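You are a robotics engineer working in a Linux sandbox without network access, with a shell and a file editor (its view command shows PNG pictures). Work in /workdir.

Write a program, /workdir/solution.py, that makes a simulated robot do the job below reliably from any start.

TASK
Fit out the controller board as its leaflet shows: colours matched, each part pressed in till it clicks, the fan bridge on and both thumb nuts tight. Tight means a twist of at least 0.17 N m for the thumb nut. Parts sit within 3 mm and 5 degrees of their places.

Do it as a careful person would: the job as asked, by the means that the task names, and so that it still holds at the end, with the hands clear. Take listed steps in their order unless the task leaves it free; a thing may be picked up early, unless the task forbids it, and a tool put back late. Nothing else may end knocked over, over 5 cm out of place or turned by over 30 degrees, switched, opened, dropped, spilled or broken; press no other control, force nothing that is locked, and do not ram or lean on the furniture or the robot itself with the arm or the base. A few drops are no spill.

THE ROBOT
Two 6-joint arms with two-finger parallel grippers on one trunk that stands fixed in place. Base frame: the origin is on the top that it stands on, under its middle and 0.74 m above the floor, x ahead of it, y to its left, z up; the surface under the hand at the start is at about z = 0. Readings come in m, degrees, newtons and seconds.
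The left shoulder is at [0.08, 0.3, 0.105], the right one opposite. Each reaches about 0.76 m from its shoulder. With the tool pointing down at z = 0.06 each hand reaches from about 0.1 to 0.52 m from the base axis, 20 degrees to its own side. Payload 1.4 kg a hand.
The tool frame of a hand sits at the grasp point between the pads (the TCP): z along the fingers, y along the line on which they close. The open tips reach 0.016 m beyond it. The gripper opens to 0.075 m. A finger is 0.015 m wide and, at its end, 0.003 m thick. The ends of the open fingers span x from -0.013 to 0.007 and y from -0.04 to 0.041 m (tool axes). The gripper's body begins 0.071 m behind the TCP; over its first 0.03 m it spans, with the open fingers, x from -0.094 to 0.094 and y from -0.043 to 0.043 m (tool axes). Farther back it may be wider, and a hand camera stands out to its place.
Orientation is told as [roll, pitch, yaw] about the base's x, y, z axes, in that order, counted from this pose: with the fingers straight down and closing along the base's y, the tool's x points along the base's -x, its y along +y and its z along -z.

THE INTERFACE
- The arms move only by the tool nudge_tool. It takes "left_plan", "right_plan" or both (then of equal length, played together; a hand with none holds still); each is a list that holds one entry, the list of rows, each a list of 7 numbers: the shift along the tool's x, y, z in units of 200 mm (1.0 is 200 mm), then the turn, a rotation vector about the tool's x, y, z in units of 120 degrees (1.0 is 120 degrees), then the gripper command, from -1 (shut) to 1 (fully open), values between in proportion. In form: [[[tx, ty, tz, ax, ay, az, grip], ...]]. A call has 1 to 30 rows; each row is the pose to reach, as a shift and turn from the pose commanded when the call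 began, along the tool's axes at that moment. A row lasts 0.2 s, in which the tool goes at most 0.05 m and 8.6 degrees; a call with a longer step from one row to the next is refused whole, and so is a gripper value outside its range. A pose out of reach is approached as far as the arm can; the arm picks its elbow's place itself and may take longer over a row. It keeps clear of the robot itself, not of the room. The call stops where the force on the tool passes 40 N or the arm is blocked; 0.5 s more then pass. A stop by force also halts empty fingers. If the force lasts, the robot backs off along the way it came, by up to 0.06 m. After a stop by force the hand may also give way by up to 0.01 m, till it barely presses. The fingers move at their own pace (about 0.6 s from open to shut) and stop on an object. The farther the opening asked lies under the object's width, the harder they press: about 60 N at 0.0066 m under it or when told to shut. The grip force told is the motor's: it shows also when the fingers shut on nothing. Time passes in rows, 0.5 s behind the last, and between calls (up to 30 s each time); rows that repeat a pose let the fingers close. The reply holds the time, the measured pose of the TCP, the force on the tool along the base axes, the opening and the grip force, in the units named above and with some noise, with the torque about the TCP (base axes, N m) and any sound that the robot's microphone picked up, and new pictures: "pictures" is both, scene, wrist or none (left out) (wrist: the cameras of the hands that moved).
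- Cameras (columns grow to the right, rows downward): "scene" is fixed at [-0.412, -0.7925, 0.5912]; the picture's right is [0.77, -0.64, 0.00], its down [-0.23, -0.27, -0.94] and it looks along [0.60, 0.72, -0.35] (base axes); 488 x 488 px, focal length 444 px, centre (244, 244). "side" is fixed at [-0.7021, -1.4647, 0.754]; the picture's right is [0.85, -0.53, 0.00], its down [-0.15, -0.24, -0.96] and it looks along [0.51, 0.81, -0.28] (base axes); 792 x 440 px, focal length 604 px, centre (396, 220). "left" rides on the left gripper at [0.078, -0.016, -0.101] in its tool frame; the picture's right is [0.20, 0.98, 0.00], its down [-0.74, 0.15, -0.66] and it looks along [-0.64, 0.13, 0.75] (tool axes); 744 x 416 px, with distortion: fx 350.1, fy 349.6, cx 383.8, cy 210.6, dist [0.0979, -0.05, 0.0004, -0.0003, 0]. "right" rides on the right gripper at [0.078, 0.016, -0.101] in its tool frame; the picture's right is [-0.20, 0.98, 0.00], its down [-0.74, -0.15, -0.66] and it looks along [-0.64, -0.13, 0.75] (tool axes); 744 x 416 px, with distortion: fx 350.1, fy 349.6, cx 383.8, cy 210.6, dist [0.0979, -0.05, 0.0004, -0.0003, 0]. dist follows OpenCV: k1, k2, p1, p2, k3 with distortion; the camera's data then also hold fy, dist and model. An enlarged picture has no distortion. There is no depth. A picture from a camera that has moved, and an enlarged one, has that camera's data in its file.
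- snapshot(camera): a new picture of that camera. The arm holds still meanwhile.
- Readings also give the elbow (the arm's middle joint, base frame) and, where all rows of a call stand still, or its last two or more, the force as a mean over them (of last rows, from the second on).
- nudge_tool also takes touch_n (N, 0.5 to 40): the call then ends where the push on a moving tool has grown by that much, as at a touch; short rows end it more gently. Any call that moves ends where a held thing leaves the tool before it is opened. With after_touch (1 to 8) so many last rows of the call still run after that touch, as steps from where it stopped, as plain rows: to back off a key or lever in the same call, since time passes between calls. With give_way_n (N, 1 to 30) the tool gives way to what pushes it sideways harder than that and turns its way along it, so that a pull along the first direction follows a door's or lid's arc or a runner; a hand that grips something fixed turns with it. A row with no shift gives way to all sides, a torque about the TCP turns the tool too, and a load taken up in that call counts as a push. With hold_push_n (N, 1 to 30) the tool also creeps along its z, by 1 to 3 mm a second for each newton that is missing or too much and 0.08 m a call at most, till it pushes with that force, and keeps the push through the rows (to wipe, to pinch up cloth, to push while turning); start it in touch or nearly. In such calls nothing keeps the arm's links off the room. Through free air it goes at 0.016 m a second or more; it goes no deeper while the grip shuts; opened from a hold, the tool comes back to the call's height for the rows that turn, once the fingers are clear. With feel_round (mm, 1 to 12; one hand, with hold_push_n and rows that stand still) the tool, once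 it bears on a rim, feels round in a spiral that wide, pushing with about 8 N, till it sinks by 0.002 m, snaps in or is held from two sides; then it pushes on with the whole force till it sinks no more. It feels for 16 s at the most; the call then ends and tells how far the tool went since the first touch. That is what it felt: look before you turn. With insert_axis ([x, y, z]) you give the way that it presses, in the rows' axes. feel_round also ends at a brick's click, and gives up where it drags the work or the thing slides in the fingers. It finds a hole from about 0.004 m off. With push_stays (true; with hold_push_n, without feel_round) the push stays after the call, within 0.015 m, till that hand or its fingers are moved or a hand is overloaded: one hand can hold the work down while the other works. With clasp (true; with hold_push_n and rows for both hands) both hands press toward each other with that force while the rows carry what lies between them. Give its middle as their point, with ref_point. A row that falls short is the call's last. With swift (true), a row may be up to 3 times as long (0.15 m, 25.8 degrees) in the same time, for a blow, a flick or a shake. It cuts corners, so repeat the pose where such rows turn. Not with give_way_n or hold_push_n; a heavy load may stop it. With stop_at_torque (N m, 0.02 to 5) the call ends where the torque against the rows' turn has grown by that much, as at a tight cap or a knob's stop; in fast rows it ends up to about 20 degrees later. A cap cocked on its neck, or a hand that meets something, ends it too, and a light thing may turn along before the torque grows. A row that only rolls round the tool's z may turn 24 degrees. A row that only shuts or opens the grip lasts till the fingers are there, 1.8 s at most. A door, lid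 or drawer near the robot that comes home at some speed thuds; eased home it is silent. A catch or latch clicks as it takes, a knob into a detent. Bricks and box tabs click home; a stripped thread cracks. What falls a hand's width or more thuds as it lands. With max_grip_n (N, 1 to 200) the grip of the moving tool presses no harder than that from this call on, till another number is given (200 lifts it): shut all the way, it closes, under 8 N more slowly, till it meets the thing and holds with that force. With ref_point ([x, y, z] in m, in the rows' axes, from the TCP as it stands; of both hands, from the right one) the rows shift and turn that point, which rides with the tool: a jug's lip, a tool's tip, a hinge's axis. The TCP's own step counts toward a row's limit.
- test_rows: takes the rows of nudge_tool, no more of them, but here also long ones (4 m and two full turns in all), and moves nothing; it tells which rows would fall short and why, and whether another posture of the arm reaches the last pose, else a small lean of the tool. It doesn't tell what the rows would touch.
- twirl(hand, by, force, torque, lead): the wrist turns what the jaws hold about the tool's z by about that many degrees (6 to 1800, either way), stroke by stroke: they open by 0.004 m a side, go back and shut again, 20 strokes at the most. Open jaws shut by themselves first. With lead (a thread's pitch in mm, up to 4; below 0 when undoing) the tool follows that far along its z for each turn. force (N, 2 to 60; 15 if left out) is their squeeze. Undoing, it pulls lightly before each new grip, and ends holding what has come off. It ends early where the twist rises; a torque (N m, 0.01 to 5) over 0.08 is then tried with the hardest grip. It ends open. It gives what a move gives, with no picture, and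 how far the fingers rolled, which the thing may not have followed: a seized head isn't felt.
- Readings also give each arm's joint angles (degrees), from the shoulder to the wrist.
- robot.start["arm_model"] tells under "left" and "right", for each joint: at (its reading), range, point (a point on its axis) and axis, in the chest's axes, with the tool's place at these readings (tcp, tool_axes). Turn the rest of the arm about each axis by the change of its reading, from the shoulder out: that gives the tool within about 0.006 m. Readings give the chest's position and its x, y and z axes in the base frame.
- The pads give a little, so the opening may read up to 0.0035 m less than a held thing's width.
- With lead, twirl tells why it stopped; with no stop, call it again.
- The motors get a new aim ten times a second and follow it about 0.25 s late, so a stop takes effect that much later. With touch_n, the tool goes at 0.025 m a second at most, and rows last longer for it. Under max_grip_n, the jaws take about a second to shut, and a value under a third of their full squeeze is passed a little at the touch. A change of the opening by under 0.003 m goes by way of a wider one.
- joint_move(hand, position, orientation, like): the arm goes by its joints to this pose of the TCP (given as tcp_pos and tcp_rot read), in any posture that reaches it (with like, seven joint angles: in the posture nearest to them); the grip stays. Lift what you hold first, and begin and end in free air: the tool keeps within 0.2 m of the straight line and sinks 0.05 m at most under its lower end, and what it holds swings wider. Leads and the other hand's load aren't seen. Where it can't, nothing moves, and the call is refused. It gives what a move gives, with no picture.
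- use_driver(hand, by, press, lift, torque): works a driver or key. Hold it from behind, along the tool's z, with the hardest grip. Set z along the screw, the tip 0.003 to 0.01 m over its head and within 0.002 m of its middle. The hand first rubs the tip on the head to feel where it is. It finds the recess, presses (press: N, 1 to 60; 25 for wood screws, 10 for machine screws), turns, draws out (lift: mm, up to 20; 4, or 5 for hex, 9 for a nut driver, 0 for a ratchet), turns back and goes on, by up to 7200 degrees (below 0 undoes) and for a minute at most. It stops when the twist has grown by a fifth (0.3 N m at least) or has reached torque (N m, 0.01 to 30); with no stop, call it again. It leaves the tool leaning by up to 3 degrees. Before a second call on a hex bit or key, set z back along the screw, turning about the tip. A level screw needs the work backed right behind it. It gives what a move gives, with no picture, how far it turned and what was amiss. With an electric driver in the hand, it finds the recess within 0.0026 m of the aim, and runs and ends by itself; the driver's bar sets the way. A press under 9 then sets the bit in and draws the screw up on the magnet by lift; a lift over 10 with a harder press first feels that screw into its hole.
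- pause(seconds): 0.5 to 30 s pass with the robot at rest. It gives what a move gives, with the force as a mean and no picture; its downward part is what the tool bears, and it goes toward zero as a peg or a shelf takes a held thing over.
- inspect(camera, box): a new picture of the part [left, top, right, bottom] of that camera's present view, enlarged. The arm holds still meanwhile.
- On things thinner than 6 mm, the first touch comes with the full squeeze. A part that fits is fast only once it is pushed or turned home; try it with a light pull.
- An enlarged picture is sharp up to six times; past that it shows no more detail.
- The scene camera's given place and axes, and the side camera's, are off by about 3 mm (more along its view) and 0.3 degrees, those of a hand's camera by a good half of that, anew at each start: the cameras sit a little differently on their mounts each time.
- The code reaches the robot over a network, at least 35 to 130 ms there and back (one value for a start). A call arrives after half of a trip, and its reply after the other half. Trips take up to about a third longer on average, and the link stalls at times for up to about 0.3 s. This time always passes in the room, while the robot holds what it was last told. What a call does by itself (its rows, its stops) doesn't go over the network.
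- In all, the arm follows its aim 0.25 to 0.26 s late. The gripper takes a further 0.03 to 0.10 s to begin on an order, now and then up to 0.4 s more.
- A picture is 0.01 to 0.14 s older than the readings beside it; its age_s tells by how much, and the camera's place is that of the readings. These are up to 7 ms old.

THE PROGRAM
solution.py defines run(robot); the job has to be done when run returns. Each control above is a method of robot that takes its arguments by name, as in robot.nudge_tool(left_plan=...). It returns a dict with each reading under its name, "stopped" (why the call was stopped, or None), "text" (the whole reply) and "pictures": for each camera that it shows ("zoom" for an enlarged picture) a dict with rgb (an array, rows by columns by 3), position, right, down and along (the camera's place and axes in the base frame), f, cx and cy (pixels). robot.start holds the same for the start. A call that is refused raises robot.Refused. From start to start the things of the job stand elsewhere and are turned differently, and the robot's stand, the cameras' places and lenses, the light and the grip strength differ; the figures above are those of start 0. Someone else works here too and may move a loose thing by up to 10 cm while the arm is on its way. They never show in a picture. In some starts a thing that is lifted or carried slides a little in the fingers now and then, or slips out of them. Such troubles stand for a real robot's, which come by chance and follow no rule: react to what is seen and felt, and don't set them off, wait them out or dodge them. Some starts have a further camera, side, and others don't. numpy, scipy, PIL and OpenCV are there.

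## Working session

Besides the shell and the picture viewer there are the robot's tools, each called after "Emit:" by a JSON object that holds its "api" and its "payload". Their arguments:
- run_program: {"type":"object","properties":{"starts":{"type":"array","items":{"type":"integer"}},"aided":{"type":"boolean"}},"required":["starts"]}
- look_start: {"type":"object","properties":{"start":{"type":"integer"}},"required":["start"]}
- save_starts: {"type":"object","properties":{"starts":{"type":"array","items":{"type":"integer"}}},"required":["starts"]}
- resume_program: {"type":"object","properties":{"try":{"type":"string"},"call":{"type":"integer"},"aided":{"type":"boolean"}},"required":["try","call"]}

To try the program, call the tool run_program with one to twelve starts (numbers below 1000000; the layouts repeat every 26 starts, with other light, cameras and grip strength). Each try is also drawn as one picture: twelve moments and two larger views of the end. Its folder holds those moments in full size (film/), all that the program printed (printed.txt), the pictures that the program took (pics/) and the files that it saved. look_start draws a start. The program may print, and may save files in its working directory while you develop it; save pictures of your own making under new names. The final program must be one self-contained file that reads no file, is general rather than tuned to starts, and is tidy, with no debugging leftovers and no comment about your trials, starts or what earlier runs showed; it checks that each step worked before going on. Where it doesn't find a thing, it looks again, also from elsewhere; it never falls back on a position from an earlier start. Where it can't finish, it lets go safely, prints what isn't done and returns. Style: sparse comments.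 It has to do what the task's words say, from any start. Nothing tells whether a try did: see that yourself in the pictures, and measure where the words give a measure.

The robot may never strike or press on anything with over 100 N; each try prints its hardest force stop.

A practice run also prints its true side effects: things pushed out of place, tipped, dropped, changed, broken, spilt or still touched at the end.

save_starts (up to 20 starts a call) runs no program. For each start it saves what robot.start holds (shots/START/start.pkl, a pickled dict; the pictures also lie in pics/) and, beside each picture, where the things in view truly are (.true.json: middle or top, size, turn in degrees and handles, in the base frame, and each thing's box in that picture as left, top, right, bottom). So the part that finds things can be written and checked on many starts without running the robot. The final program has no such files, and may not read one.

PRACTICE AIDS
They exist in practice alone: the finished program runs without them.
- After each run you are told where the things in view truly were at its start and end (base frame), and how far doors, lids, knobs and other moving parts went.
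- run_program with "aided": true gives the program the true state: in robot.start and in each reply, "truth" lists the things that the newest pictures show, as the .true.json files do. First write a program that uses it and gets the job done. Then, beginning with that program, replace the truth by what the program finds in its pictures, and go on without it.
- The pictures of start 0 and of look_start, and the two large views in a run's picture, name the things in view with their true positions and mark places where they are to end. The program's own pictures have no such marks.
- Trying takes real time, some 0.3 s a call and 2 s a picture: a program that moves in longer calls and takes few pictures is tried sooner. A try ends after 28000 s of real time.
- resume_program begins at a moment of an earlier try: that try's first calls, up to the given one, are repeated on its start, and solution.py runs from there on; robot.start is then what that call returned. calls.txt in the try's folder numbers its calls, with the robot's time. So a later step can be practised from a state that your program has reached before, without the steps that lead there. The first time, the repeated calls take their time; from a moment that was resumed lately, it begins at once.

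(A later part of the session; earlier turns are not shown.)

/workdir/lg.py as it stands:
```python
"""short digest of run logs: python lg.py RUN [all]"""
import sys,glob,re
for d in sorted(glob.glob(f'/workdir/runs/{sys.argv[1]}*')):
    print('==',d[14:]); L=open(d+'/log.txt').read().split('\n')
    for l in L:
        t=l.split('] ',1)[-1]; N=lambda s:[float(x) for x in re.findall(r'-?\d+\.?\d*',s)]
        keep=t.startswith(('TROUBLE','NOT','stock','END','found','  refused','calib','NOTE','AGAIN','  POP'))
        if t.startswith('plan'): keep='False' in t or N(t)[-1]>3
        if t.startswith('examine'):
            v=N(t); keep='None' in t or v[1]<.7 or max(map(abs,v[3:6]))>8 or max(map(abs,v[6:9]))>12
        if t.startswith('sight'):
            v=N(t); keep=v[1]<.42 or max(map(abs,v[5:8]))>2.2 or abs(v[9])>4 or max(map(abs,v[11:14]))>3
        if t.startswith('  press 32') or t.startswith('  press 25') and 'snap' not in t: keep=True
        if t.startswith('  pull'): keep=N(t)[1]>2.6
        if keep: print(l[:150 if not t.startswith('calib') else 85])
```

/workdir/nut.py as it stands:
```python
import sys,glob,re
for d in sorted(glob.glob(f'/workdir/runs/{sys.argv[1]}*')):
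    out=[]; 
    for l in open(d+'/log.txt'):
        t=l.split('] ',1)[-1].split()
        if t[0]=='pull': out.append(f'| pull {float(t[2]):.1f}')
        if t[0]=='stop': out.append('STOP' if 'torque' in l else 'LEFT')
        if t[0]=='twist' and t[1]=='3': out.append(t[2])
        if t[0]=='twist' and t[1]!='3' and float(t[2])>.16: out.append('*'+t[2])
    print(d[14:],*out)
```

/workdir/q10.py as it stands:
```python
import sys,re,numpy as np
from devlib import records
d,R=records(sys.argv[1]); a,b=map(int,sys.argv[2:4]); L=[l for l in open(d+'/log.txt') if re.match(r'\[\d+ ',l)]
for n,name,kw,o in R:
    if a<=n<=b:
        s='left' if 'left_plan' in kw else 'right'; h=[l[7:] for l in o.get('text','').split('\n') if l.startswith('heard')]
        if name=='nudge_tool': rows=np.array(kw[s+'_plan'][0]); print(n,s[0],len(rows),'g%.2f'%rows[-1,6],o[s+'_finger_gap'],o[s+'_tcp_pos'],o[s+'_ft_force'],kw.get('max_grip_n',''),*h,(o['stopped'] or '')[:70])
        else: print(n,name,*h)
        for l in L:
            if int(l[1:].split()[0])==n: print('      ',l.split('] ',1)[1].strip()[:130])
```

Emit:
{"api": "run_program", "payload": {"starts": [151,152,134,136,138,139]}}

```text
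start 151: the program ran to its end; ended at 1626 s after 647 calls; force stops 0; side effects: none; picture: runs/044_start151/film.png
truly, at the start (base frame, m): fan bridge middle [0.448, 0.2, 0.007], turned -90.0 degrees; red driver module middle [0.242, 0.356, 0.011], turned 93.0 degrees; red heat sink middle [0.493, 0.296, 0.009], turned -41.0 degrees; blue driver module middle [0.198, 0.099, 0.011], turned -97.0 degrees; yellow driver module middle [0.564, 0.475, 0.011], turned -122.0 degrees; yellow heat sink middle [0.511, 0.487, 0.009], turned -27.0 degrees; purple driver module middle [0.311, 0.359, 0.011], turned -72.0 degrees; purple heat sink middle [0.517, 0.26, 0.009], turned -91.0 degrees; terminal block middle [0.505, 0.115, 0.011], turned -22.0 degrees; terminal block middle [0.158, 0.278, 0.011], turned 80.0 degrees; terminal block middle [0.09, 0.018, 0.011], turned -31.0 degrees; terminal block middle [0.463, -0.013, 0.011], turned 167.0 degrees; processor module middle [0.437, 0.41, 0.01], turned 72.0 degrees; relay middle [0.507, 0.199, 0.016], turned -84.0 degrees; red fuse middle [0.548, -0.042, 0.015], turned -57.0 degrees; blue fuse middle [0.477, 0.026, 0.015], turned -113.0 degrees
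truly, at the end (base frame, m): fan bridge middle [0.367, 0.201, 0.057], turned 90.0 degrees; red driver module middle [0.367, 0.269, 0.023], turned -90.0 degrees; red heat sink middle [0.372, 0.269, 0.039], turned -90.0 degrees; blue driver module middle [0.367, 0.223, 0.023], turned -90.0 degrees; yellow driver module middle [0.367, 0.177, 0.023], turned -90.0 degrees; yellow heat sink middle [0.372, 0.177, 0.039], turned -90.0 degrees; purple driver module middle [0.367, 0.131, 0.023], turned -90.0 degrees; purple heat sink middle [0.372, 0.131, 0.039], turned 89.0 degrees; terminal block middle [0.271, 0.223, 0.023], turned -90.0 degrees; terminal block middle [0.271, 0.269, 0.023], turned -90.0 degrees; terminal block middle [0.271, 0.177, 0.023], turned -90.0 degrees; terminal block middle [0.271, 0.131, 0.023], turned -90.0 degrees; processor module middle [0.315, 0.266, 0.022], turned -90.0 degrees; relay middle [0.315, 0.204, 0.028], turned -90.0 degrees; red fuse middle [0.315, 0.162, 0.026], turned -90.0 degrees; blue fuse middle [0.315, 0.134, 0.026], turned -90.0 degrees

start 152: the program ran to its end; ended at 1552 s after 643 calls; force stops 0; side effects: none; picture: runs/044_start152/film.png
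truly, at the start (base frame, m): fan bridge middle [0.448, 0.3, 0.007], turned -90.0 degrees; red driver module middle [0.292, 0.582, 0.011], turned 157.0 degrees; red heat sink middle [0.497, 0.32, 0.009], turned 3.0 degrees; blue driver module middle [0.213, 0.32, 0.011], turned -129.0 degrees; blue heat sink middle [0.4, 0.439, 0.009], turned -91.0 degrees; yellow driver module middle [0.322, 0.525, 0.011], turned 155.0 degrees; purple driver module middle [0.177, 0.538, 0.011], turned -38.0 degrees; terminal block middle [0.163, 0.367, 0.011], turned -107.0 degrees; terminal block middle [0.515, 0.037, 0.011], turned 64.0 degrees; terminal block middle [0.505, 0.39, 0.011], turned 108.0 degrees; terminal block middle [0.439, 0.034, 0.011], turned -39.0 degrees; processor module middle [0.412, 0.504, 0.01], turned 116.0 degrees; relay middle [0.55, -0.01, 0.016], turned -164.0 degrees; red fuse middle [0.415, 0.111, 0.015], turned -144.0 degrees; blue fuse middle [0.332, 0.124, 0.015], turned 93.0 degrees; yellow fuse middle [0.137, 0.035, 0.015], turned -133.0 degrees
truly, at the end (base frame, m): fan bridge middle [0.366, 0.301, 0.057], turned 90.0 degrees; red driver module middle [0.367, 0.369, 0.023], turned -90.0 degrees; blue driver module middle [0.367, 0.323, 0.023], turned -90.0 degrees; blue heat sink middle [0.372, 0.323, 0.039], turned -90.0 degrees; yellow driver module middle [0.367, 0.277, 0.023], turned -90.0 degrees; purple driver module middle [0.367, 0.231, 0.023], turned -90.0 degrees; terminal block middle [0.271, 0.323, 0.023], turned -90.0 degrees; terminal block middle [0.271, 0.277, 0.023], turned -90.0 degrees; terminal block middle [0.271, 0.369, 0.023], turned -90.0 degrees; terminal block middle [0.271, 0.231, 0.023], turned -90.0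 degrees; processor module middle [0.315, 0.366, 0.022], turned -90.0 degrees; relay middle [0.315, 0.304, 0.029], turned -90.0 degrees; red fuse middle [0.315, 0.262, 0.026], turned -90.0 degrees; blue fuse middle [0.315, 0.234, 0.026], turned 90.0 degrees; yellow fuse middle [0.315, 0.206, 0.026], turned -90.0 degrees; thumb nut middle [0.367, 0.402, 0.06], turned -90.0 degrees

start 134: the program ran to its end; ended at 1626 s after 665 calls; force stops 0; side effects: none; picture: runs/044_start134/film.png
truly, at the start (base frame, m): fan bridge middle [0.439, -0.07, 0.007], turned -88.0 degrees; red driver module middle [0.463, 0.135, 0.011], turned -118.0 degrees; red heat sink middle [0.28, 0.162, 0.009], turned -30.0 degrees; blue driver module middle [0.507, -0.001, 0.011], turned -82.0 degrees; blue heat sink middle [0.288, 0.127, 0.009], turned 76.0 degrees; yellow driver module middle [0.506, 0.054, 0.011], turned 83.0 degrees; yellow heat sink middle [0.379, 0.211, 0.009], turned -176.0 degrees; purple driver module middle [0.215, -0.056, 0.011], turned -1.0 degrees; purple heat sink middle [0.177, -0.167, 0.009], turned 169.0 degrees; terminal block middle [0.393, -0.301, 0.011], turned -8.0 degrees; terminal block middle [0.132, -0.151, 0.011], turned 15.0 degrees; terminal block middle [0.226, -0.193, 0.011], turned 36.0 degrees; terminal block middle [0.516, -0.181, 0.011], turned -20.0 degrees; processor module middle [0.389, 0.095, 0.01], turned 41.0 degrees; relay middle [0.41, -0.261, 0.016], turned -172.0 degrees; red fuse middle [0.55, -0.366, 0.015], turned 0.0 degrees
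truly, at the end (base frame, m): fan bridge middle [0.367, -0.1, 0.057], turned -90.0 degrees; red driver module middle [0.367, -0.031, 0.023], turned -91.0 degrees; red heat sink middle [0.372, -0.031, 0.039], turned -90.0 degrees; blue driver module middle [0.367, -0.077, 0.023], turned -91.0 degrees; blue heat sink middle [0.372, -0.077, 0.039], turned -90.0 degrees; yellow driver module middle [0.367, -0.123, 0.023], turned -90.0 degrees; yellow heat sink middle [0.372, -0.123, 0.039], turned 91.0 degrees; purple driver module middle [0.367, -0.169, 0.023], turned -90.0 degrees; purple heat sink middle [0.372, -0.169, 0.039], turned 90.0 degrees; terminal block middle [0.271, -0.169, 0.023], turned -89.0 degrees; terminal block middle [0.271, -0.031, 0.023], turned -90.0 degrees; terminal block middle [0.271, -0.123, 0.023], turned -89.0 degrees; terminal block middle [0.271, -0.077, 0.023], turned -89.0 degrees; processor module middle [0.315, -0.034, 0.022], turned -90.0 degrees; relay middle [0.315, -0.096, 0.028], turned -90.0 degrees; red fuse middle [0.315, -0.138, 0.026], turned 90.0 degrees

start 136: the program ran to its end; ended at 1693 s after 717 calls; force stops 0; side effects: none; picture: runs/044_start136/film.png
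truly, at the start (base frame, m): fan bridge middle [0.443, -0.145, 0.007], turned -88.0 degrees; red driver module middle [0.235, 0.077, 0.011], turned 131.0 degrees; red heat sink middle [0.125, -0.028, 0.009], turned -44.0 degrees; blue driver module middle [0.158, -0.096, 0.011], turned -147.0 degrees; blue heat sink middle [0.447, 0.07, 0.009], turned 2.0 degrees; yellow driver module middle [0.439, 0.194, 0.011], turned 64.0 degrees; yellow heat sink middle [0.361, 0.172, 0.009], turned -13.0 degrees; purple driver module middle [0.132, 0.015, 0.011], turned -99.0 degrees; purple heat sink middle [0.238, 0.019, 0.009], turned -113.0 degrees; terminal block middle [0.366, -0.291, 0.011], turned 21.0 degrees; terminal block middle [0.448, -0.322, 0.011], turned -109.0 degrees; terminal block middle [0.217, -0.302, 0.011], turned -109.0 degrees; terminal block middle [0.32, -0.27, 0.011], turned 130.0 degrees; processor module middle [0.401, 0.052, 0.01], turned -94.0 degrees; relay middle [0.499, -0.137, 0.016], turned -132.0 degrees; red fuse middle [0.138, -0.317, 0.015], turned -7.0 degrees
truly, at the end (base frame, m): fan bridge middle [0.366, -0.1, 0.057], turned -90.0 degrees; red driver module middle [0.367, -0.031, 0.023], turned -90.0 degrees; red heat sink middle [0.372, -0.031, 0.039], turned -90.0 degrees; blue driver module middle [0.367, -0.077, 0.023], turned -90.0 degrees; blue heat sink middle [0.372, -0.077, 0.039], turned -90.0 degrees; yellow driver module middle [0.367, -0.123, 0.023], turned -90.0 degrees; yellow heat sink middle [0.372, -0.123, 0.039], turned -90.0 degrees; purple driver module middle [0.367, -0.169, 0.023], turned -89.0 degrees; purple heat sink middle [0.372, -0.169, 0.039], turned -90.0 degrees; terminal block middle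 [0.271, -0.077, 0.023], turned -89.0 degrees; terminal block middle [0.271, -0.169, 0.023], turned -90.0 degrees; terminal block middle [0.271, -0.123, 0.023], turned -90.0 degrees; processor module middle [0.315, -0.034, 0.022], turned -90.0 degrees; relay middle [0.315, -0.096, 0.028], turned -90.0 degrees; red fuse middle [0.315, -0.138, 0.026], turned 90.0 degrees; blue fuse middle [0.315, -0.166, 0.026], turned -90.0 degrees

start 138: the program ran to its end; ended at 1453 s after 597 calls; force stops 0; side effects: none; picture: runs/044_start138/film.png
truly, at the start (base frame, m): fan bridge middle [0.442, 0.295, 0.007], turned -93.0 degrees; red driver module middle [0.219, 0.572, 0.011], turned -81.0 degrees; red heat sink middle [0.179, 0.322, 0.009], turned 180.0 degrees; blue driver module middle [0.222, 0.267, 0.011], turned -87.0 degrees; blue heat sink middle [0.26, 0.492, 0.009], turned 46.0 degrees; yellow driver module middle [0.138, 0.505, 0.011], turned -88.0 degrees; yellow heat sink middle [0.512, 0.498, 0.009], turned -48.0 degrees; purple driver module middle [0.126, 0.388, 0.011], turned -101.0 degrees; purple heat sink middle [0.402, 0.548, 0.009], turned -73.0 degrees; terminal block middle [0.432, 0.078, 0.011], turned 35.0 degrees; terminal block middle [0.157, 0.234, 0.011], turned 157.0 degrees; terminal block middle [0.502, 0.033, 0.011], turned 128.0 degrees; terminal block middle [0.415, 0.12, 0.011], turned -120.0 degrees; processor module middle [0.384, 0.445, 0.01], turned -84.0 degrees; relay middle [0.502, 0.386, 0.016], turned -141.0 degrees; red fuse middle [0.359, 0.069, 0.019], turned -112.0 degrees
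truly, at the end (base frame, m): fan bridge middle [0.366, 0.3, 0.057], turned 90.0 degrees; red driver module middle [0.367, 0.369, 0.023], turned -90.0 degrees; blue driver module middle [0.367, 0.323, 0.023], turned -90.0 degrees; blue heat sink middle [0.372, 0.323, 0.039], turned -90.0 degrees; yellow driver module middle [0.367, 0.277, 0.023], turned -90.0 degrees; yellow heat sink middle [0.372, 0.277, 0.039], turned 90.0 degrees; purple driver module middle [0.367, 0.231, 0.023], turned -90.0 degrees; terminal block middle [0.271, 0.323, 0.023], turned -90.0 degrees; terminal block middle [0.271, 0.369, 0.023], turned -91.0 degrees; terminal block middle [0.271, 0.231, 0.023], turned -90.0 degrees; terminal block middle [0.271, 0.277, 0.023], turned -90.0 degrees; processor module middle [0.315, 0.366, 0.022], turned -90.0 degrees; relay middle [0.315, 0.304, 0.028], turned -90.0 degrees; red fuse middle [0.315, 0.262, 0.027], turned -89.0 degrees; blue fuse middle [0.315, 0.234, 0.026], turned -90.0 degrees; yellow fuse middle [0.315, 0.206, 0.026], turned 90.0 degrees

start 139: the program ran to its end; ended at 1655 s after 706 calls; force stops 0; side effects: none; picture: runs/044_start139/film.png
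truly, at the start (base frame, m): fan bridge middle [0.435, -0.221, 0.007], turned -83.0 degrees; red driver module middle [0.501, -0.101, 0.011], turned 158.0 degrees; red heat sink middle [0.341, 0.132, 0.009], turned 123.0 degrees; blue driver module middle [0.1, 0.123, 0.011], turned 130.0 degrees; blue heat sink middle [0.329, 0.095, 0.009], turned 127.0 degrees; yellow driver module middle [0.27, 0.035, 0.011], turned -92.0 degrees; yellow heat sink middle [0.18, 0.03, 0.009], turned -18.0 degrees; purple driver module middle [0.375, 0.061, 0.011], turned -94.0 degrees; purple heat sink middle [0.424, -0.073, 0.009], turned 102.0 degrees; terminal block middle [0.277, -0.25, 0.011], turned 122.0 degrees; terminal block middle [0.135, -0.268, 0.011], turned 166.0 degrees; terminal block middle [0.514, -0.302, 0.011], turned 21.0 degrees; terminal block middle [0.344, -0.27, 0.011], turned 162.0 degrees; processor module middle [0.49, -0.025, 0.01], turned -91.0 degrees; relay middle [0.44, 0.114, 0.016], turned 130.0 degrees; red fuse middle [0.191, -0.15, 0.015], turned -144.0 degrees
truly, at the end (base frame, m): fan bridge middle [0.367, -0.1, 0.057], turned -90.0 degrees; red driver module middle [0.367, -0.031, 0.023], turned -90.0 degrees; red heat sink middle [0.372, -0.031, 0.039], turned 91.0 degrees; blue driver module middle [0.367, -0.077, 0.023], turned -90.0 degrees; blue heat sink middle [0.372, -0.077, 0.039], turned 90.0 degrees; yellow driver module middle [0.367, -0.123, 0.023], turned -90.0 degrees; yellow heat sink middle [0.372, -0.123, 0.039], turned -90.0 degrees; purple driver module middle [0.367, -0.169, 0.023], turned -90.0 degrees; purple heat sink middle [0.372, -0.169, 0.039], turned -90.0 degrees; terminal block middle [0.271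, -0.031, 0.023], turned -90.0 degrees; terminal block middle [0.271, -0.077, 0.023], turned -90.0 degrees; terminal block middle [0.271, -0.169, 0.023], turned -90.0 degrees; terminal block middle [0.271, -0.123, 0.023], turned -90.0 degrees; processor module middle [0.315, -0.034, 0.022], turned -90.0 degrees; relay middle [0.315, -0.096, 0.028], turned -90.0 degrees; red fuse middle [0.315, -0.138, 0.026], turned -90.0 degrees
```

```bash
cd /workdir; cat runs/044_*/printed.txt; python lg.py 044 > /tmp/044.txt; grep -v refused /tmp/044.txt | cut -c1-150; python nut.py 044 | cut -c1-170 | tail -30
```

```text
== 044_start134
[81 151s 200] calib [8, 10] rms [0.49, 0.59, 0.86, 0.21, 0.21, 0.13] stand [-3.5  0.2
[81 151s 397] stock [('blue fuse', 0.81, 0.0)] 20
[116 266s 500] plan yellow driver module left (0, 0, 1, -20, 0, 0) final False cost 5.0
[208 478s 689] sight 16 0.39 116 0.95 761 inhand [-0.9 -1.3  0.1 -0.3  0.4 -0.1] host [-0.2 -0.8  1.4 -0.3 -0.1 -0.1]
[212 488s 699]   press 25 [-2.7  3.3 -5.2] [1.1, -1.3, 22.7] []
[213 489s 700]   press 32 [ -3.2   4.7 -11.9] [1.2, -2.0, 27.8] []
[220 504s 716]   press 25 [-4.3  3.7 -5.3] [-0.5, 0.6, 22.4] []
[221 505s 717]   press 32 [ -5.3   5.  -12. ] [1.2, -1.1, 27.4] []
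[225 515s 729]   POP True
[243 552s 761] AGAIN yellow driver module right True
[249 562s 767] AGAIN yellow heat sink right False
[283 634s 828] examine 23 terminal block 1.04 0.97 [   1.9   -1.4   -0.2   -0.     0.1 -179.4]
[376 854s 992] plan blue fuse left (0, 1, 1, -55, 0, 0) final False cost 5.2
[450 1022s 1112] plan thumb nut right (0, 0, 1, 0, 0, 0) final True cost 3.1
[665 1626s 1566] END 20 fitted 408 MB 169 cpu s
== 044_start136
[79 142s 168] calib [7, 10] rms [0.65, 0.59, 0.72, 0.21, 0.24, 0.16] stand [-5.2 -0.1
[79 142s 366] stock [] 20
[113 251s 471] examine 5 yellow driver module None
[115 260s 482] examine 6 yellow driver module None
[117 266s 489] found again [361.  216.7  10.9] 0.5648 1.0
[117 266s 489] TROUBLE yellow driver module Failed('it is not where it was')
[119 271s 494] examine 7 yellow driver module 1.01 0.96 [ -7.9  -5.2   0.   -0.    0.1 -90.3]
[173 399s 600] sight 15 0.41 101 0.91 1072 inhand [-0.4 -1.2  0.8 -0.3 -0.4 -0.2] host [-0.5 -1.7  1.3 -0.1 -0.2 -0.1]
[174 406s 605]   POP True
[193 445s 643] AGAIN blue driver module right True
[199 456s 651] AGAIN blue heat sink right False
[278 640s 810] examine 26 terminal block 1.0 0.89 [  -0.    -1.2   -0.2    0.1    0.  -180. ]
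[365 770s 908] plan red fuse right (0, 1, 1, 35, -20, -1) final False cost 9.6
[611 1377s 1339] plan thumb nut right (0, 0, -1, 30, 0, 0) final False cost 4.8
[717 1693s 1559] END 20 fitted 428 MB 175 cpu s
== 044_start138
[79 139s 174] calib [10, 6] rms [0.7, 0.84, 1.0, 0.28, 0.17, 0.14] stand [-5.5 -0.1 -
[79 139s 362] stock [] 20
[125 266s 485] plan purple driver module left (0, 0, -1, 20, 0, 0) final True cost 14.9
[156 330s 543] examine 11 blue heat sink 1.04 0.86 [-0.3  0.7 -0.5  1.3 -0.9 87.9]
[167 357s 569]   POP False
[185 392s 595] AGAIN blue driver module left False
[191 402s 602] AGAIN blue heat sink left True
[202 431s 636]   POP True
[219 470s 671] AGAIN yellow driver module left True
[225 480s 678] AGAIN yellow heat sink left False
[259 554s 746] examine 20 terminal block 1.01 0.93 [  0.5  -0.4  -0.1  -0.    0.  178. ]
[262 564s 757] examine 21 terminal block None
[264 572s 764] examine 22 terminal block None
[266 576s 768] found again [424.4  91.2  10.5] 0.9352 1.0
[266 576s 768] TROUBLE terminal block Failed('it is not where it was')
[284 616s 805] examine 25 terminal block None
[286 620s 809] found again [334.7 129.4  10.5] 0.9645 1.0
[286 620s 809] TROUBLE terminal block Failed('it is not where it was')
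[320 698s 866] examine 31 relay 0.85 0.75 [  0.5  -0.   -0.6  -0.   -0.  178.2]
[424 936s 1039] sight 46 0.4 43 0.69 134 inhand [-0.4 -0.2 -0.2 -0.   0.   0. ] host [-1.  -0.4 -0.2 -0.  -0.  -0.1]
[597 1453s 1436] END 20 fitted 410 MB 167 cpu s
== 044_start139
[79 143s 184] calib [7, 11] rms [0.48, 0.6, 0.41, 0.19, 0.23, 0.14] stand [-1.3 -0.  
[79 143s 379] stock [] 20
[113 250s 477]   press 25 [0.7 1.3 0.3] [-1.0, 0.0, 22.5] []
[114 251s 478]   press 32 [ 0.2  2.4 -5.4] [-3.2, 2.4, 26.0] []
[121 264s 493]   press 25 [0.5 0.7 0.6] [-0.2, -1.3, 23.6] []
[122 265s 495]   press 32 [-0.4  1.4 -5.7] [-1.5, -0.4, 28.4] []
[181 396s 619]   POP True
[200 433s 654] AGAIN red driver module right True
[207 445s 662] AGAIN red heat sink right False
[221 475s 695]   POP False
[243 517s 729] AGAIN blue driver module right False
[249 529s 739] AGAIN blue heat sink right True
[273 586s 790] sight 20 0.41 113 0.92 690 inhand [-0.2 -0.6 -0.5 -0.1  0.4 -0.2] host [-0.1 -1.1  0.1 -0.1  0.   0. ]
[350 755s 929] examine 31 relay 1.01 0.69 [-0.2  1.1  0.2  0.4  0.7 89.8]
[466 1015s 1119] plan thumb nut right (0, 0, 1, 20, 0, 0) final False cost 6.0
[706 1655s 1600] END 20 fitted 405 MB 165 cpu s
== 044_start151
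[84 151s 169] calib [10, 7] rms [0.74, 0.85, 0.63, 0.23, 0.21, 0.16] stand [-2.3  0.1
[84 151s 379] stock [('thumb nut', 0.57, 1.0)] 20
[114 250s 470] plan yellow driver module left (0, 0, -1, -30, 0, 0) final True cost 3.8
[158 352s 569] plan blue heat sink left (0, 0, 1, -45, -10, -1) final False cost 6.1
[166 374s 590] sight 14 0.35 85 0.0 0 inhand [ 0.8  0.5  0.2  0.2 -0.5 -0.2] host [0. 0. 0. 0. 0. 0.]
[236 542s 749] examine 23 terminal block 1.0 0.88 [   2.5   -1.5   -0.1    0.1   -0.  -179.9]
[251 572s 776] plan terminal block left (0, 1, 1, 30, 0, 0) final True cost 3.1
[254 580s 783] examine 26 terminal block None
[257 588s 791] examine 27 terminal block None
[259 593s 795] found again [55.6 91.8 10.5] 0.9603 1.0
[259 593s 795] TROUBLE terminal block Failed('it is not where it was')
[335 771s 935] plan red fuse right (0, 0, 1, -30, 0, 0) final True cost 3.4
[347 796s 953] sight 40 0.36 50 0.9 1607 inhand [ 1.1  0.4  0.9  0.2 -1.   0.1] host [-1.  -1.5 -1.5  0.1  0.   0.1]
[361 829s 980]   press 25 [-3.6 -0.1 -1.2] [-0.9, -1.0, 21.3] []
[362 830s 981]   press 32 [-4.9 -1.1 -7.9] [-1.3, 0.1, 27.4] []
[373 855s 1001] TROUBLE red fuse Failed('it does not go in')
[470 1079s 1150] sight 56 0.41 44 0.96 117 inhand [-0.5  0.2 -0.5  0.   0.1 -0. ] host [-0.7  1.1 -0.4  0.  -0.1 -0.3]
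[647 1626s 1578] END 20 fitted 398 MB 173 cpu s
== 044_start152
[79 140s 152] calib [10, 6] rms [0.82, 0.59, 0.74, 0.26, 0.22, 0.12] stand [-4.  -0.1
[79 140s 402] stock [('yellow driver module', 0.52, 1.0)] 19
[220 454s 704] stock [] 13
[220 454s 706] plan purple heat sink left (0, 1, 1, -30, 0, 0) final True cost 6.4
[224 473s 719] plan purple heat sink left (0, 1, 1, -35, -10, 3) final False cost 6.5
[232 492s 739] sight 18 0.74 156 0.0 0 inhand [-0.7  0.4 -5.4  0.1  1.8 -0.1] host [0. 0. 0. 0. 0. 0.]
[279 598s 831] plan terminal block left (0, 0, 1, -20, 0, 0) final False cost 3.7
[318 685s 898]   POP False
[333 716s 918] AGAIN terminal block left True
[336 728s 927] plan relay right (0, 1, 1, -30, 0, 0) final False cost 4.9
[340 736s 932] examine 31 relay 0.99 0.73 [  -0.9   -1.7   -0.     0.    -0.1 -179.9]
[340 736s 932] plan relay right (0, 1, -1, -30, 0, 0) final False cost 4.9
[349 757s 946] sight 33 0.76 173 0.69 447 inhand [-0.4  0.8  2.3  0.3 -0.   0.2] host [-0.4 -1.   0.4 -0.   0.   0.2]
[558 1295s 1350] sight 50 0.65 70 0.63 440 inhand [-2.9  0.  -2.3  0.   1.6  0. ] host [-0.3  0.5  0.4 -0.1 -0.3  0. ]
[643 1552s 1529] END 20 fitted 399 MB 193 cpu s
044_start134 | pull 1.4 STOP 0.14 0.3 0.32 0.39 | pull 0.9 STOP 0.19 0.25 0.29 0.26 0.42
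044_start136 | pull 1.4 STOP 0.22 0.32 0.32 0.39 | pull 1.0 STOP 0.29 0.3 0.41
044_start138 | pull 1.2 STOP 0.28 0.38 0.4 | pull 1.2 STOP 0.33 0.36 0.4
044_start139 | pull 1.5 STOP 0.22 0.27 0.3 0.38 0.5 | pull 0.7 STOP 0.35 0.34 0.34
044_start151 | pull 0.7 STOP 0.23 0.38 0.38 0.42 | pull 0.9 STOP 0.29 0.33 0.39 0.45
044_start152 | pull 0.7 STOP 0.28 0.32 0.41 | pull 0.6 STOP 0.27 0.35 0.34 0.25 0.32 0.42
```

```bash
cd /workdir; python q10.py 044_start152 346 358 | cut -c1-150; echo; grep -A14 "CHECKPOINT 14" runs/044_start138/log.txt | cut -c1-150; echo;  grep -A42 "CHECKPOINT 14" runs/044_start151/log.txt | grep -v "seat\|views" | cut -c1-140; grep " seat " runs/044_start152/log.txt | tail -17 | awk '{printf "%s %s %s | ", $5,$(NF-1),$NF}'
```

```text
346 r 3 g-1.00 0.0248 [0.5432, -0.0024, 0.0529] [0.2, 0.2, 0.7]  
       picked [1.1 0.3 1.5] gap 0.0248 w 0.026
347 r 3 g-1.00 0.0248 [0.5412, -0.0026, 0.0747] [-4.5, -3.1, -2.3]  
348 r 26 g-1.00 0.0248 [0.2504, 0.1431, 0.0553] [-1.6, -1.0, -1.0]  
349 inspect
       sight 33 0.76 173 0.69 447 inhand [-0.4  0.8  2.3  0.3 -0.   0.2] host [-0.4 -1.   0.4 -0.   0.   0.2]
350 r 10 g-1.00 0.0248 [0.2506, 0.1441, 0.0519] [0.7, 4.0, 4.8]  
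351 r 1 g-1.00 0.0248 [0.2516, 0.1437, 0.0522] [-0.6, -0.6, -0.2]  
352 r 3 g-0.13 0.0326 [0.2515, 0.1438, 0.0521] [-0.8, 1.4, 0.8]  
353 r 3 g-0.13 0.0326 [0.2508, 0.1418, 0.0688] [-1.2, -2.7, -3.5]  
354 r 14 g-0.13 0.0326 [0.4089, -0.2304, 0.1649] [-2.2, 0.5, -1.7]  
355 r 13 g-0.13 0.0326 [0.2335, -0.4433, 0.2242] [2.2, -0.3, 2.1]  
       plan relay left (0, 0, -1, 0, 0, 0) final True cost 0.1
356 joint_move
357 l 15 g-0.04 0.0361 [0.3011, 0.182, 0.0926] [0.0, -0.3, 1.9]  
358 l 12 g-0.04 0.0361 [0.2699, 0.1278, 0.0652] [-2.1, 2.5, -0.4]  

[349 763s 912] CHECKPOINT 14 call 349
[349 763s 912] plan red fuse left (0, 0, 1, 0, 0, 0) final True cost 0.1
[352 772s 918] examine 36 red fuse 0.96 0.89 [ 1.7 -0.7 -0.9  1.7 -0.6 -0.7]
[354 777s 920] picked [-0.9 -0.3 -0.3] gap 0.008 w 0.009
[357 783s 926] sight 37 0.82 90 0.83 998 inhand [ 0.1  0.4 -0.7  0.2  0.1  0.3] host [-0.6 -0.3 -0.  -0.2  0.   0.1]
[358 789s 930] entered [ 0.5 -0.8  3.7 -0.1 -0.4 -0. ] [1.8, 0.6, 6.0] False
[359 790s 931]   press 9 [ 0.7 -0.7  3. ] [1.0, 1.3, 7.7] []
[360 791s 931]   press 19 [ 0.8 -0.4 -3.1] [-0.8, 1.0, 12.0] ['heard: snap']
[363 794s 935] CHECKPOINT 15 call 363
[363 794s 935] plan blue fuse left (0, 0, 1, 0, 0, 0) final True cost 0.1
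[365 800s 939] examine 38 blue fuse 0.93 0.83 [ 0.3 -1.3 -0.3 -0.   0.   0. ]
[367 805s 941] picked [ 0.2 -0.4  0.8] gap 0.0081 w 0.009
[370 812s 948] sight 39 0.66 75 0.85 927 inhand [-0.5  0.1 -0.3  0.1  0.6  0.1] host [-0.5 -1.1 -0.3 -0.2  0.  -0. ]
[371 817s 952] entered [-0.2  0.2  5.4 -0.  -0.3 -0.2] [0.7, -1.2, 5.3] False
[372 818s 953]   press 9 [-0.   1.1  4.6] [0.3, 0.0, 9.2] []

[333 762s 931] CHECKPOINT 14 call 333
[335 771s 935] plan red fuse right (0, 0, 1, -30, 0, 0) final True cost 3.4
[339 779s 941] examine 39 red fuse 0.88 0.44 [-3.4 -3.3  0.3 -1.7  2.2  1.3]
[343 788s 945] picked [-0.8  0.5  1.3] gap 0.0076 w 0.009
[347 796s 953]   rival 0.36 0.46
[347 796s 953] sight 40 0.36 50 0.9 1607 inhand [ 1.1  0.4  0.9  0.2 -1.   0.1] host [-1.  -1.5 -1.5  0.1  0.   0.1]
[348 802s 957] entered [ 1.7  1.4  9.5  0.6 -0.8  0.1] [2.2, 8.2, 7.7] False
[349 803s 958]   press 9 [-0.2  1.6  7.6] [-1.9, -4.3, 5.7] []
[352 808s 963]   rival 0.45 0.53
[352 808s 963] sight 41 0.45 63 0.91 1510 inhand [ 0.6  0.4  0.9  0.2 -0.4 -0. ] host [-0.5 -1.4 -0.8  0.2 -0.   0. ]
[353 814s 967] entered [ 1.4  1.3  8.1  1.  -0.7  0.1] [2.0, 6.4, 5.7] False
[354 815s 968]   press 9 [-0.2  1.6  5.8] [1.1, 5.3, 10.4] []
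[357 820s 972]   rival 0.48 0.49
[357 820s 972] sight 42 0.48 68 0.91 1479 inhand [ 0.2 -0.2 -0.1 -0.1 -0.2 -0.2] host [-1.2 -1.2 -0.4  0.2 -0.   0.1]
[358 826s 977] entered [ 1.3  2.1  7.4  0.7 -0.7  0. ] [-3.0, -8.0, -0.1] False
[359 827s 978]   press 9 [0.1 2.3 5.4] [-0.2, -1.0, 7.2] []
[360 828s 979]   press 19 [-1.7  1.7  2.4] [0.1, 2.8, 17.2] []
[361 829s 980]   press 25 [-3.6 -0.1 -1.2] [-0.9, -1.0, 21.3] []
[362 830s 981]   press 32 [-4.9 -1.1 -7.9] [-1.3, 0.1, 27.4] []
[365 835s 986]   rival 0.54 0.62
[365 835s 986] sight 43 0.54 78 0.91 1509 inhand [-0.3  0.2  0.1  0.1  0.1 -0.1] host [-1.2 -1.3 -1.   0.2  0.   0.1]
[366 841s 990] entered [ 1.7  3.2  8.8  1.  -0.8  0.2] [0.7, 4.9, 4.4] False
[367 842s 990]   press 9 [-0.4  3.2  6.4] [-1.8, -6.4, 3.9] []
[370 847s 995]   rival 0.54 0.55
[370 847s 995] sight 44 0.54 76 0.91 1525 inhand [-0.2  0.3  0.2  0.1 -0.2 -0.1] host [-0.5 -1.6 -1.2  0.1  0.   0. ]
[371 853s 999] entered [ 1.1  2.   8.   0.4 -0.6  0.2] [-2.3, -4.8, 1.8] False
[372 854s 1000]   press 9 [0.7 1.9 6.1] [1.7, 5.4, 11.9] []
[373 855s 1001] TROUBLE red fuse Failed('it does not go in')
[375 860s 1006]   rival 0.5 0.53
[375 860s 1006] sight 45 0.5 68 0.74 416 inhand [-0.5 -0.4 -0.4 -0.2  0.3 -0.1] host [-0.3 -1.3 -0.4 -0.   0.1  0.1]
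[382 875s 1014] plan red fuse left (0, 0, 1, 0, 0, 0) final True cost 0.1
[386 883s 1019] examine 46 red fuse 0.96 0.77 [ 4.8  3.   0.  -0.  -0.  -0.4]
[388 888s 1022] picked [-0.2  0.   0.5] gap 0.0076 w 0.009
[391 893s 1027] sight 47 0.71 90 0.86 1062 inhand [-0.1  0.  -0.   0.1  0.2  0. ] host [-0.3  0.3  0.2 -0.1 -0.2 -0. ]
[392 898s 1030] entered [-0.   0.1  5.7 -0.2 -0.1 -0.1] [2.2, -0.3, 5.5] False
[393 899s 1031]   press 9 [0.4 1.  5.1] [-0.2, -1.5, 7.0] []
[394 900s 1032]   press 19 [ 0.8  1.5 -1. ] [1.7, -2.2, 15.6] ['heard: snap']
[397 904s 1034] CHECKPOINT 15 call 397
[398 909s 1037] plan blue fuse right (0, 0, 1, 20, 0, 0) final True cost 0.5
[403 922s 1044] examine 48 blue fuse 0.81 0.64 [-0.4 -3.4 -0.1 -0.  -0.  -0.4]
[407 931s 1049] picked [-0.8  0.4  0.9] gap 0.0081 w 0.009
[410 938s 1054]   rival 0.44 0.43
[410 938s 1054] sight 49 0.44 37 0.8 694 inhand [-0.5  0.  -0.2  0.  -0.3  0. ] host [-1.9 -1.  -0.5  0.   0.   0.1]
blue 0.87 477 | yellow 0.85 579 | purple 0.83 564 | red 0.84 323 | blue 0.65 348 | yellow 0.52 342 | purple 0.79 420 | terminal 0.91 705 | terminal 0.93 955 | terminal 0.93 823 | terminal 0.93 628 | relay 0.85 626 | processor 0.84 990 | red 0.84 332 | blue 0.87 413 | yellow 0.83 132 | yellow 0.96 157 | 
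```

```bash
cd /workdir && cat opt.py && cat build.py && wc -l src/*.py && awk 'length>120 && !/#dev$/' src/*.py
```

```text
DROPS=0
ONLY=None
import glob,sys
args=sys.argv[1:]; final=args[:1]==['final']
s=''.join(open(f).read() for f in sorted(glob.glob('/workdir/src/*.py')))
if final: s=''.join(l for l in s.splitlines(True) if not l.rstrip().endswith('#dev'))
else: s+=''.join('\n\n'+open('/workdir/'+f).read() for f in args)
open('/workdir/solution.py','w').write(s); print(s.count('\n'),'lines')
   238 src/a_geo.py
   125 src/b_models.py
   190 src/c_track.py
    73 src/d_kin.py
   184 src/e_arm.py
   247 src/f_find.py
    70 src/g_calib.py
   102 src/h_map.py
   351 src/i_plan.py
   270 src/j_look.py
   422 src/k_job.py
  2272 total
```

```bash
cd /workdir && python build.py final && python lint.py; awk 'length>120' solution.py; cp -r src old/src_1425; python q10.py 044_start152 355 366 | cut -c1-170 | head -50
```

```text
2243 lines
once ['numpy']
attr never read set()
dev []
0 long lines 0
355 r 13 g-0.13 0.0326 [0.2335, -0.4433, 0.2242] [2.2, -0.3, 2.1]  
       plan relay left (0, 0, -1, 0, 0, 0) final True cost 0.1
356 joint_move
357 l 15 g-0.04 0.0361 [0.3011, 0.182, 0.0926] [0.0, -0.3, 1.9]  
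358 l 12 g-0.04 0.0361 [0.2699, 0.1278, 0.0652] [-2.1, 2.5, -0.4]  
359 inspect
       examine 34 relay 1.01 0.89 [ 0.7  1.5  0.   0.  -0.   0.7]
360 l 12 g-0.04 0.0361 [0.2686, 0.1297, 0.04] [-0.6, 1.0, -0.2]  
361 l 3 g-1.00 0.0251 [0.2688, 0.1298, 0.04] [-0.8, 2.1, -0.4]  
       picked [-0.6  0.5  0.7] gap 0.0251 w 0.026
362 l 3 g-1.00 0.0251 [0.2686, 0.1302, 0.0596] [0.0, -0.2, -2.7]  
363 l 30 g-1.00 0.0251 [0.3149, 0.306, 0.0624] [5.8, -0.4, 1.4]  
364 l 2 g-1.00 0.0251 [0.315, 0.3065, 0.0625] [-1.6, 0.6, -1.4]  
365 inspect
       sight 35 0.58 120 0.81 1068 inhand [-0.9  0.4 -0.8  0.2  0.3  0.1] host [-0.6  0.1  0.4 -0.1  0.1  0. ]
366 l 23 g-1.00 0.0251 [0.3121, 0.305, 0.0555] [1.7, 0.8, 6.4]  
       entered [-0.1 -0.5  5.7 -0.  -0.3  0.2] [1.7, 0.8, 6.4] False
```

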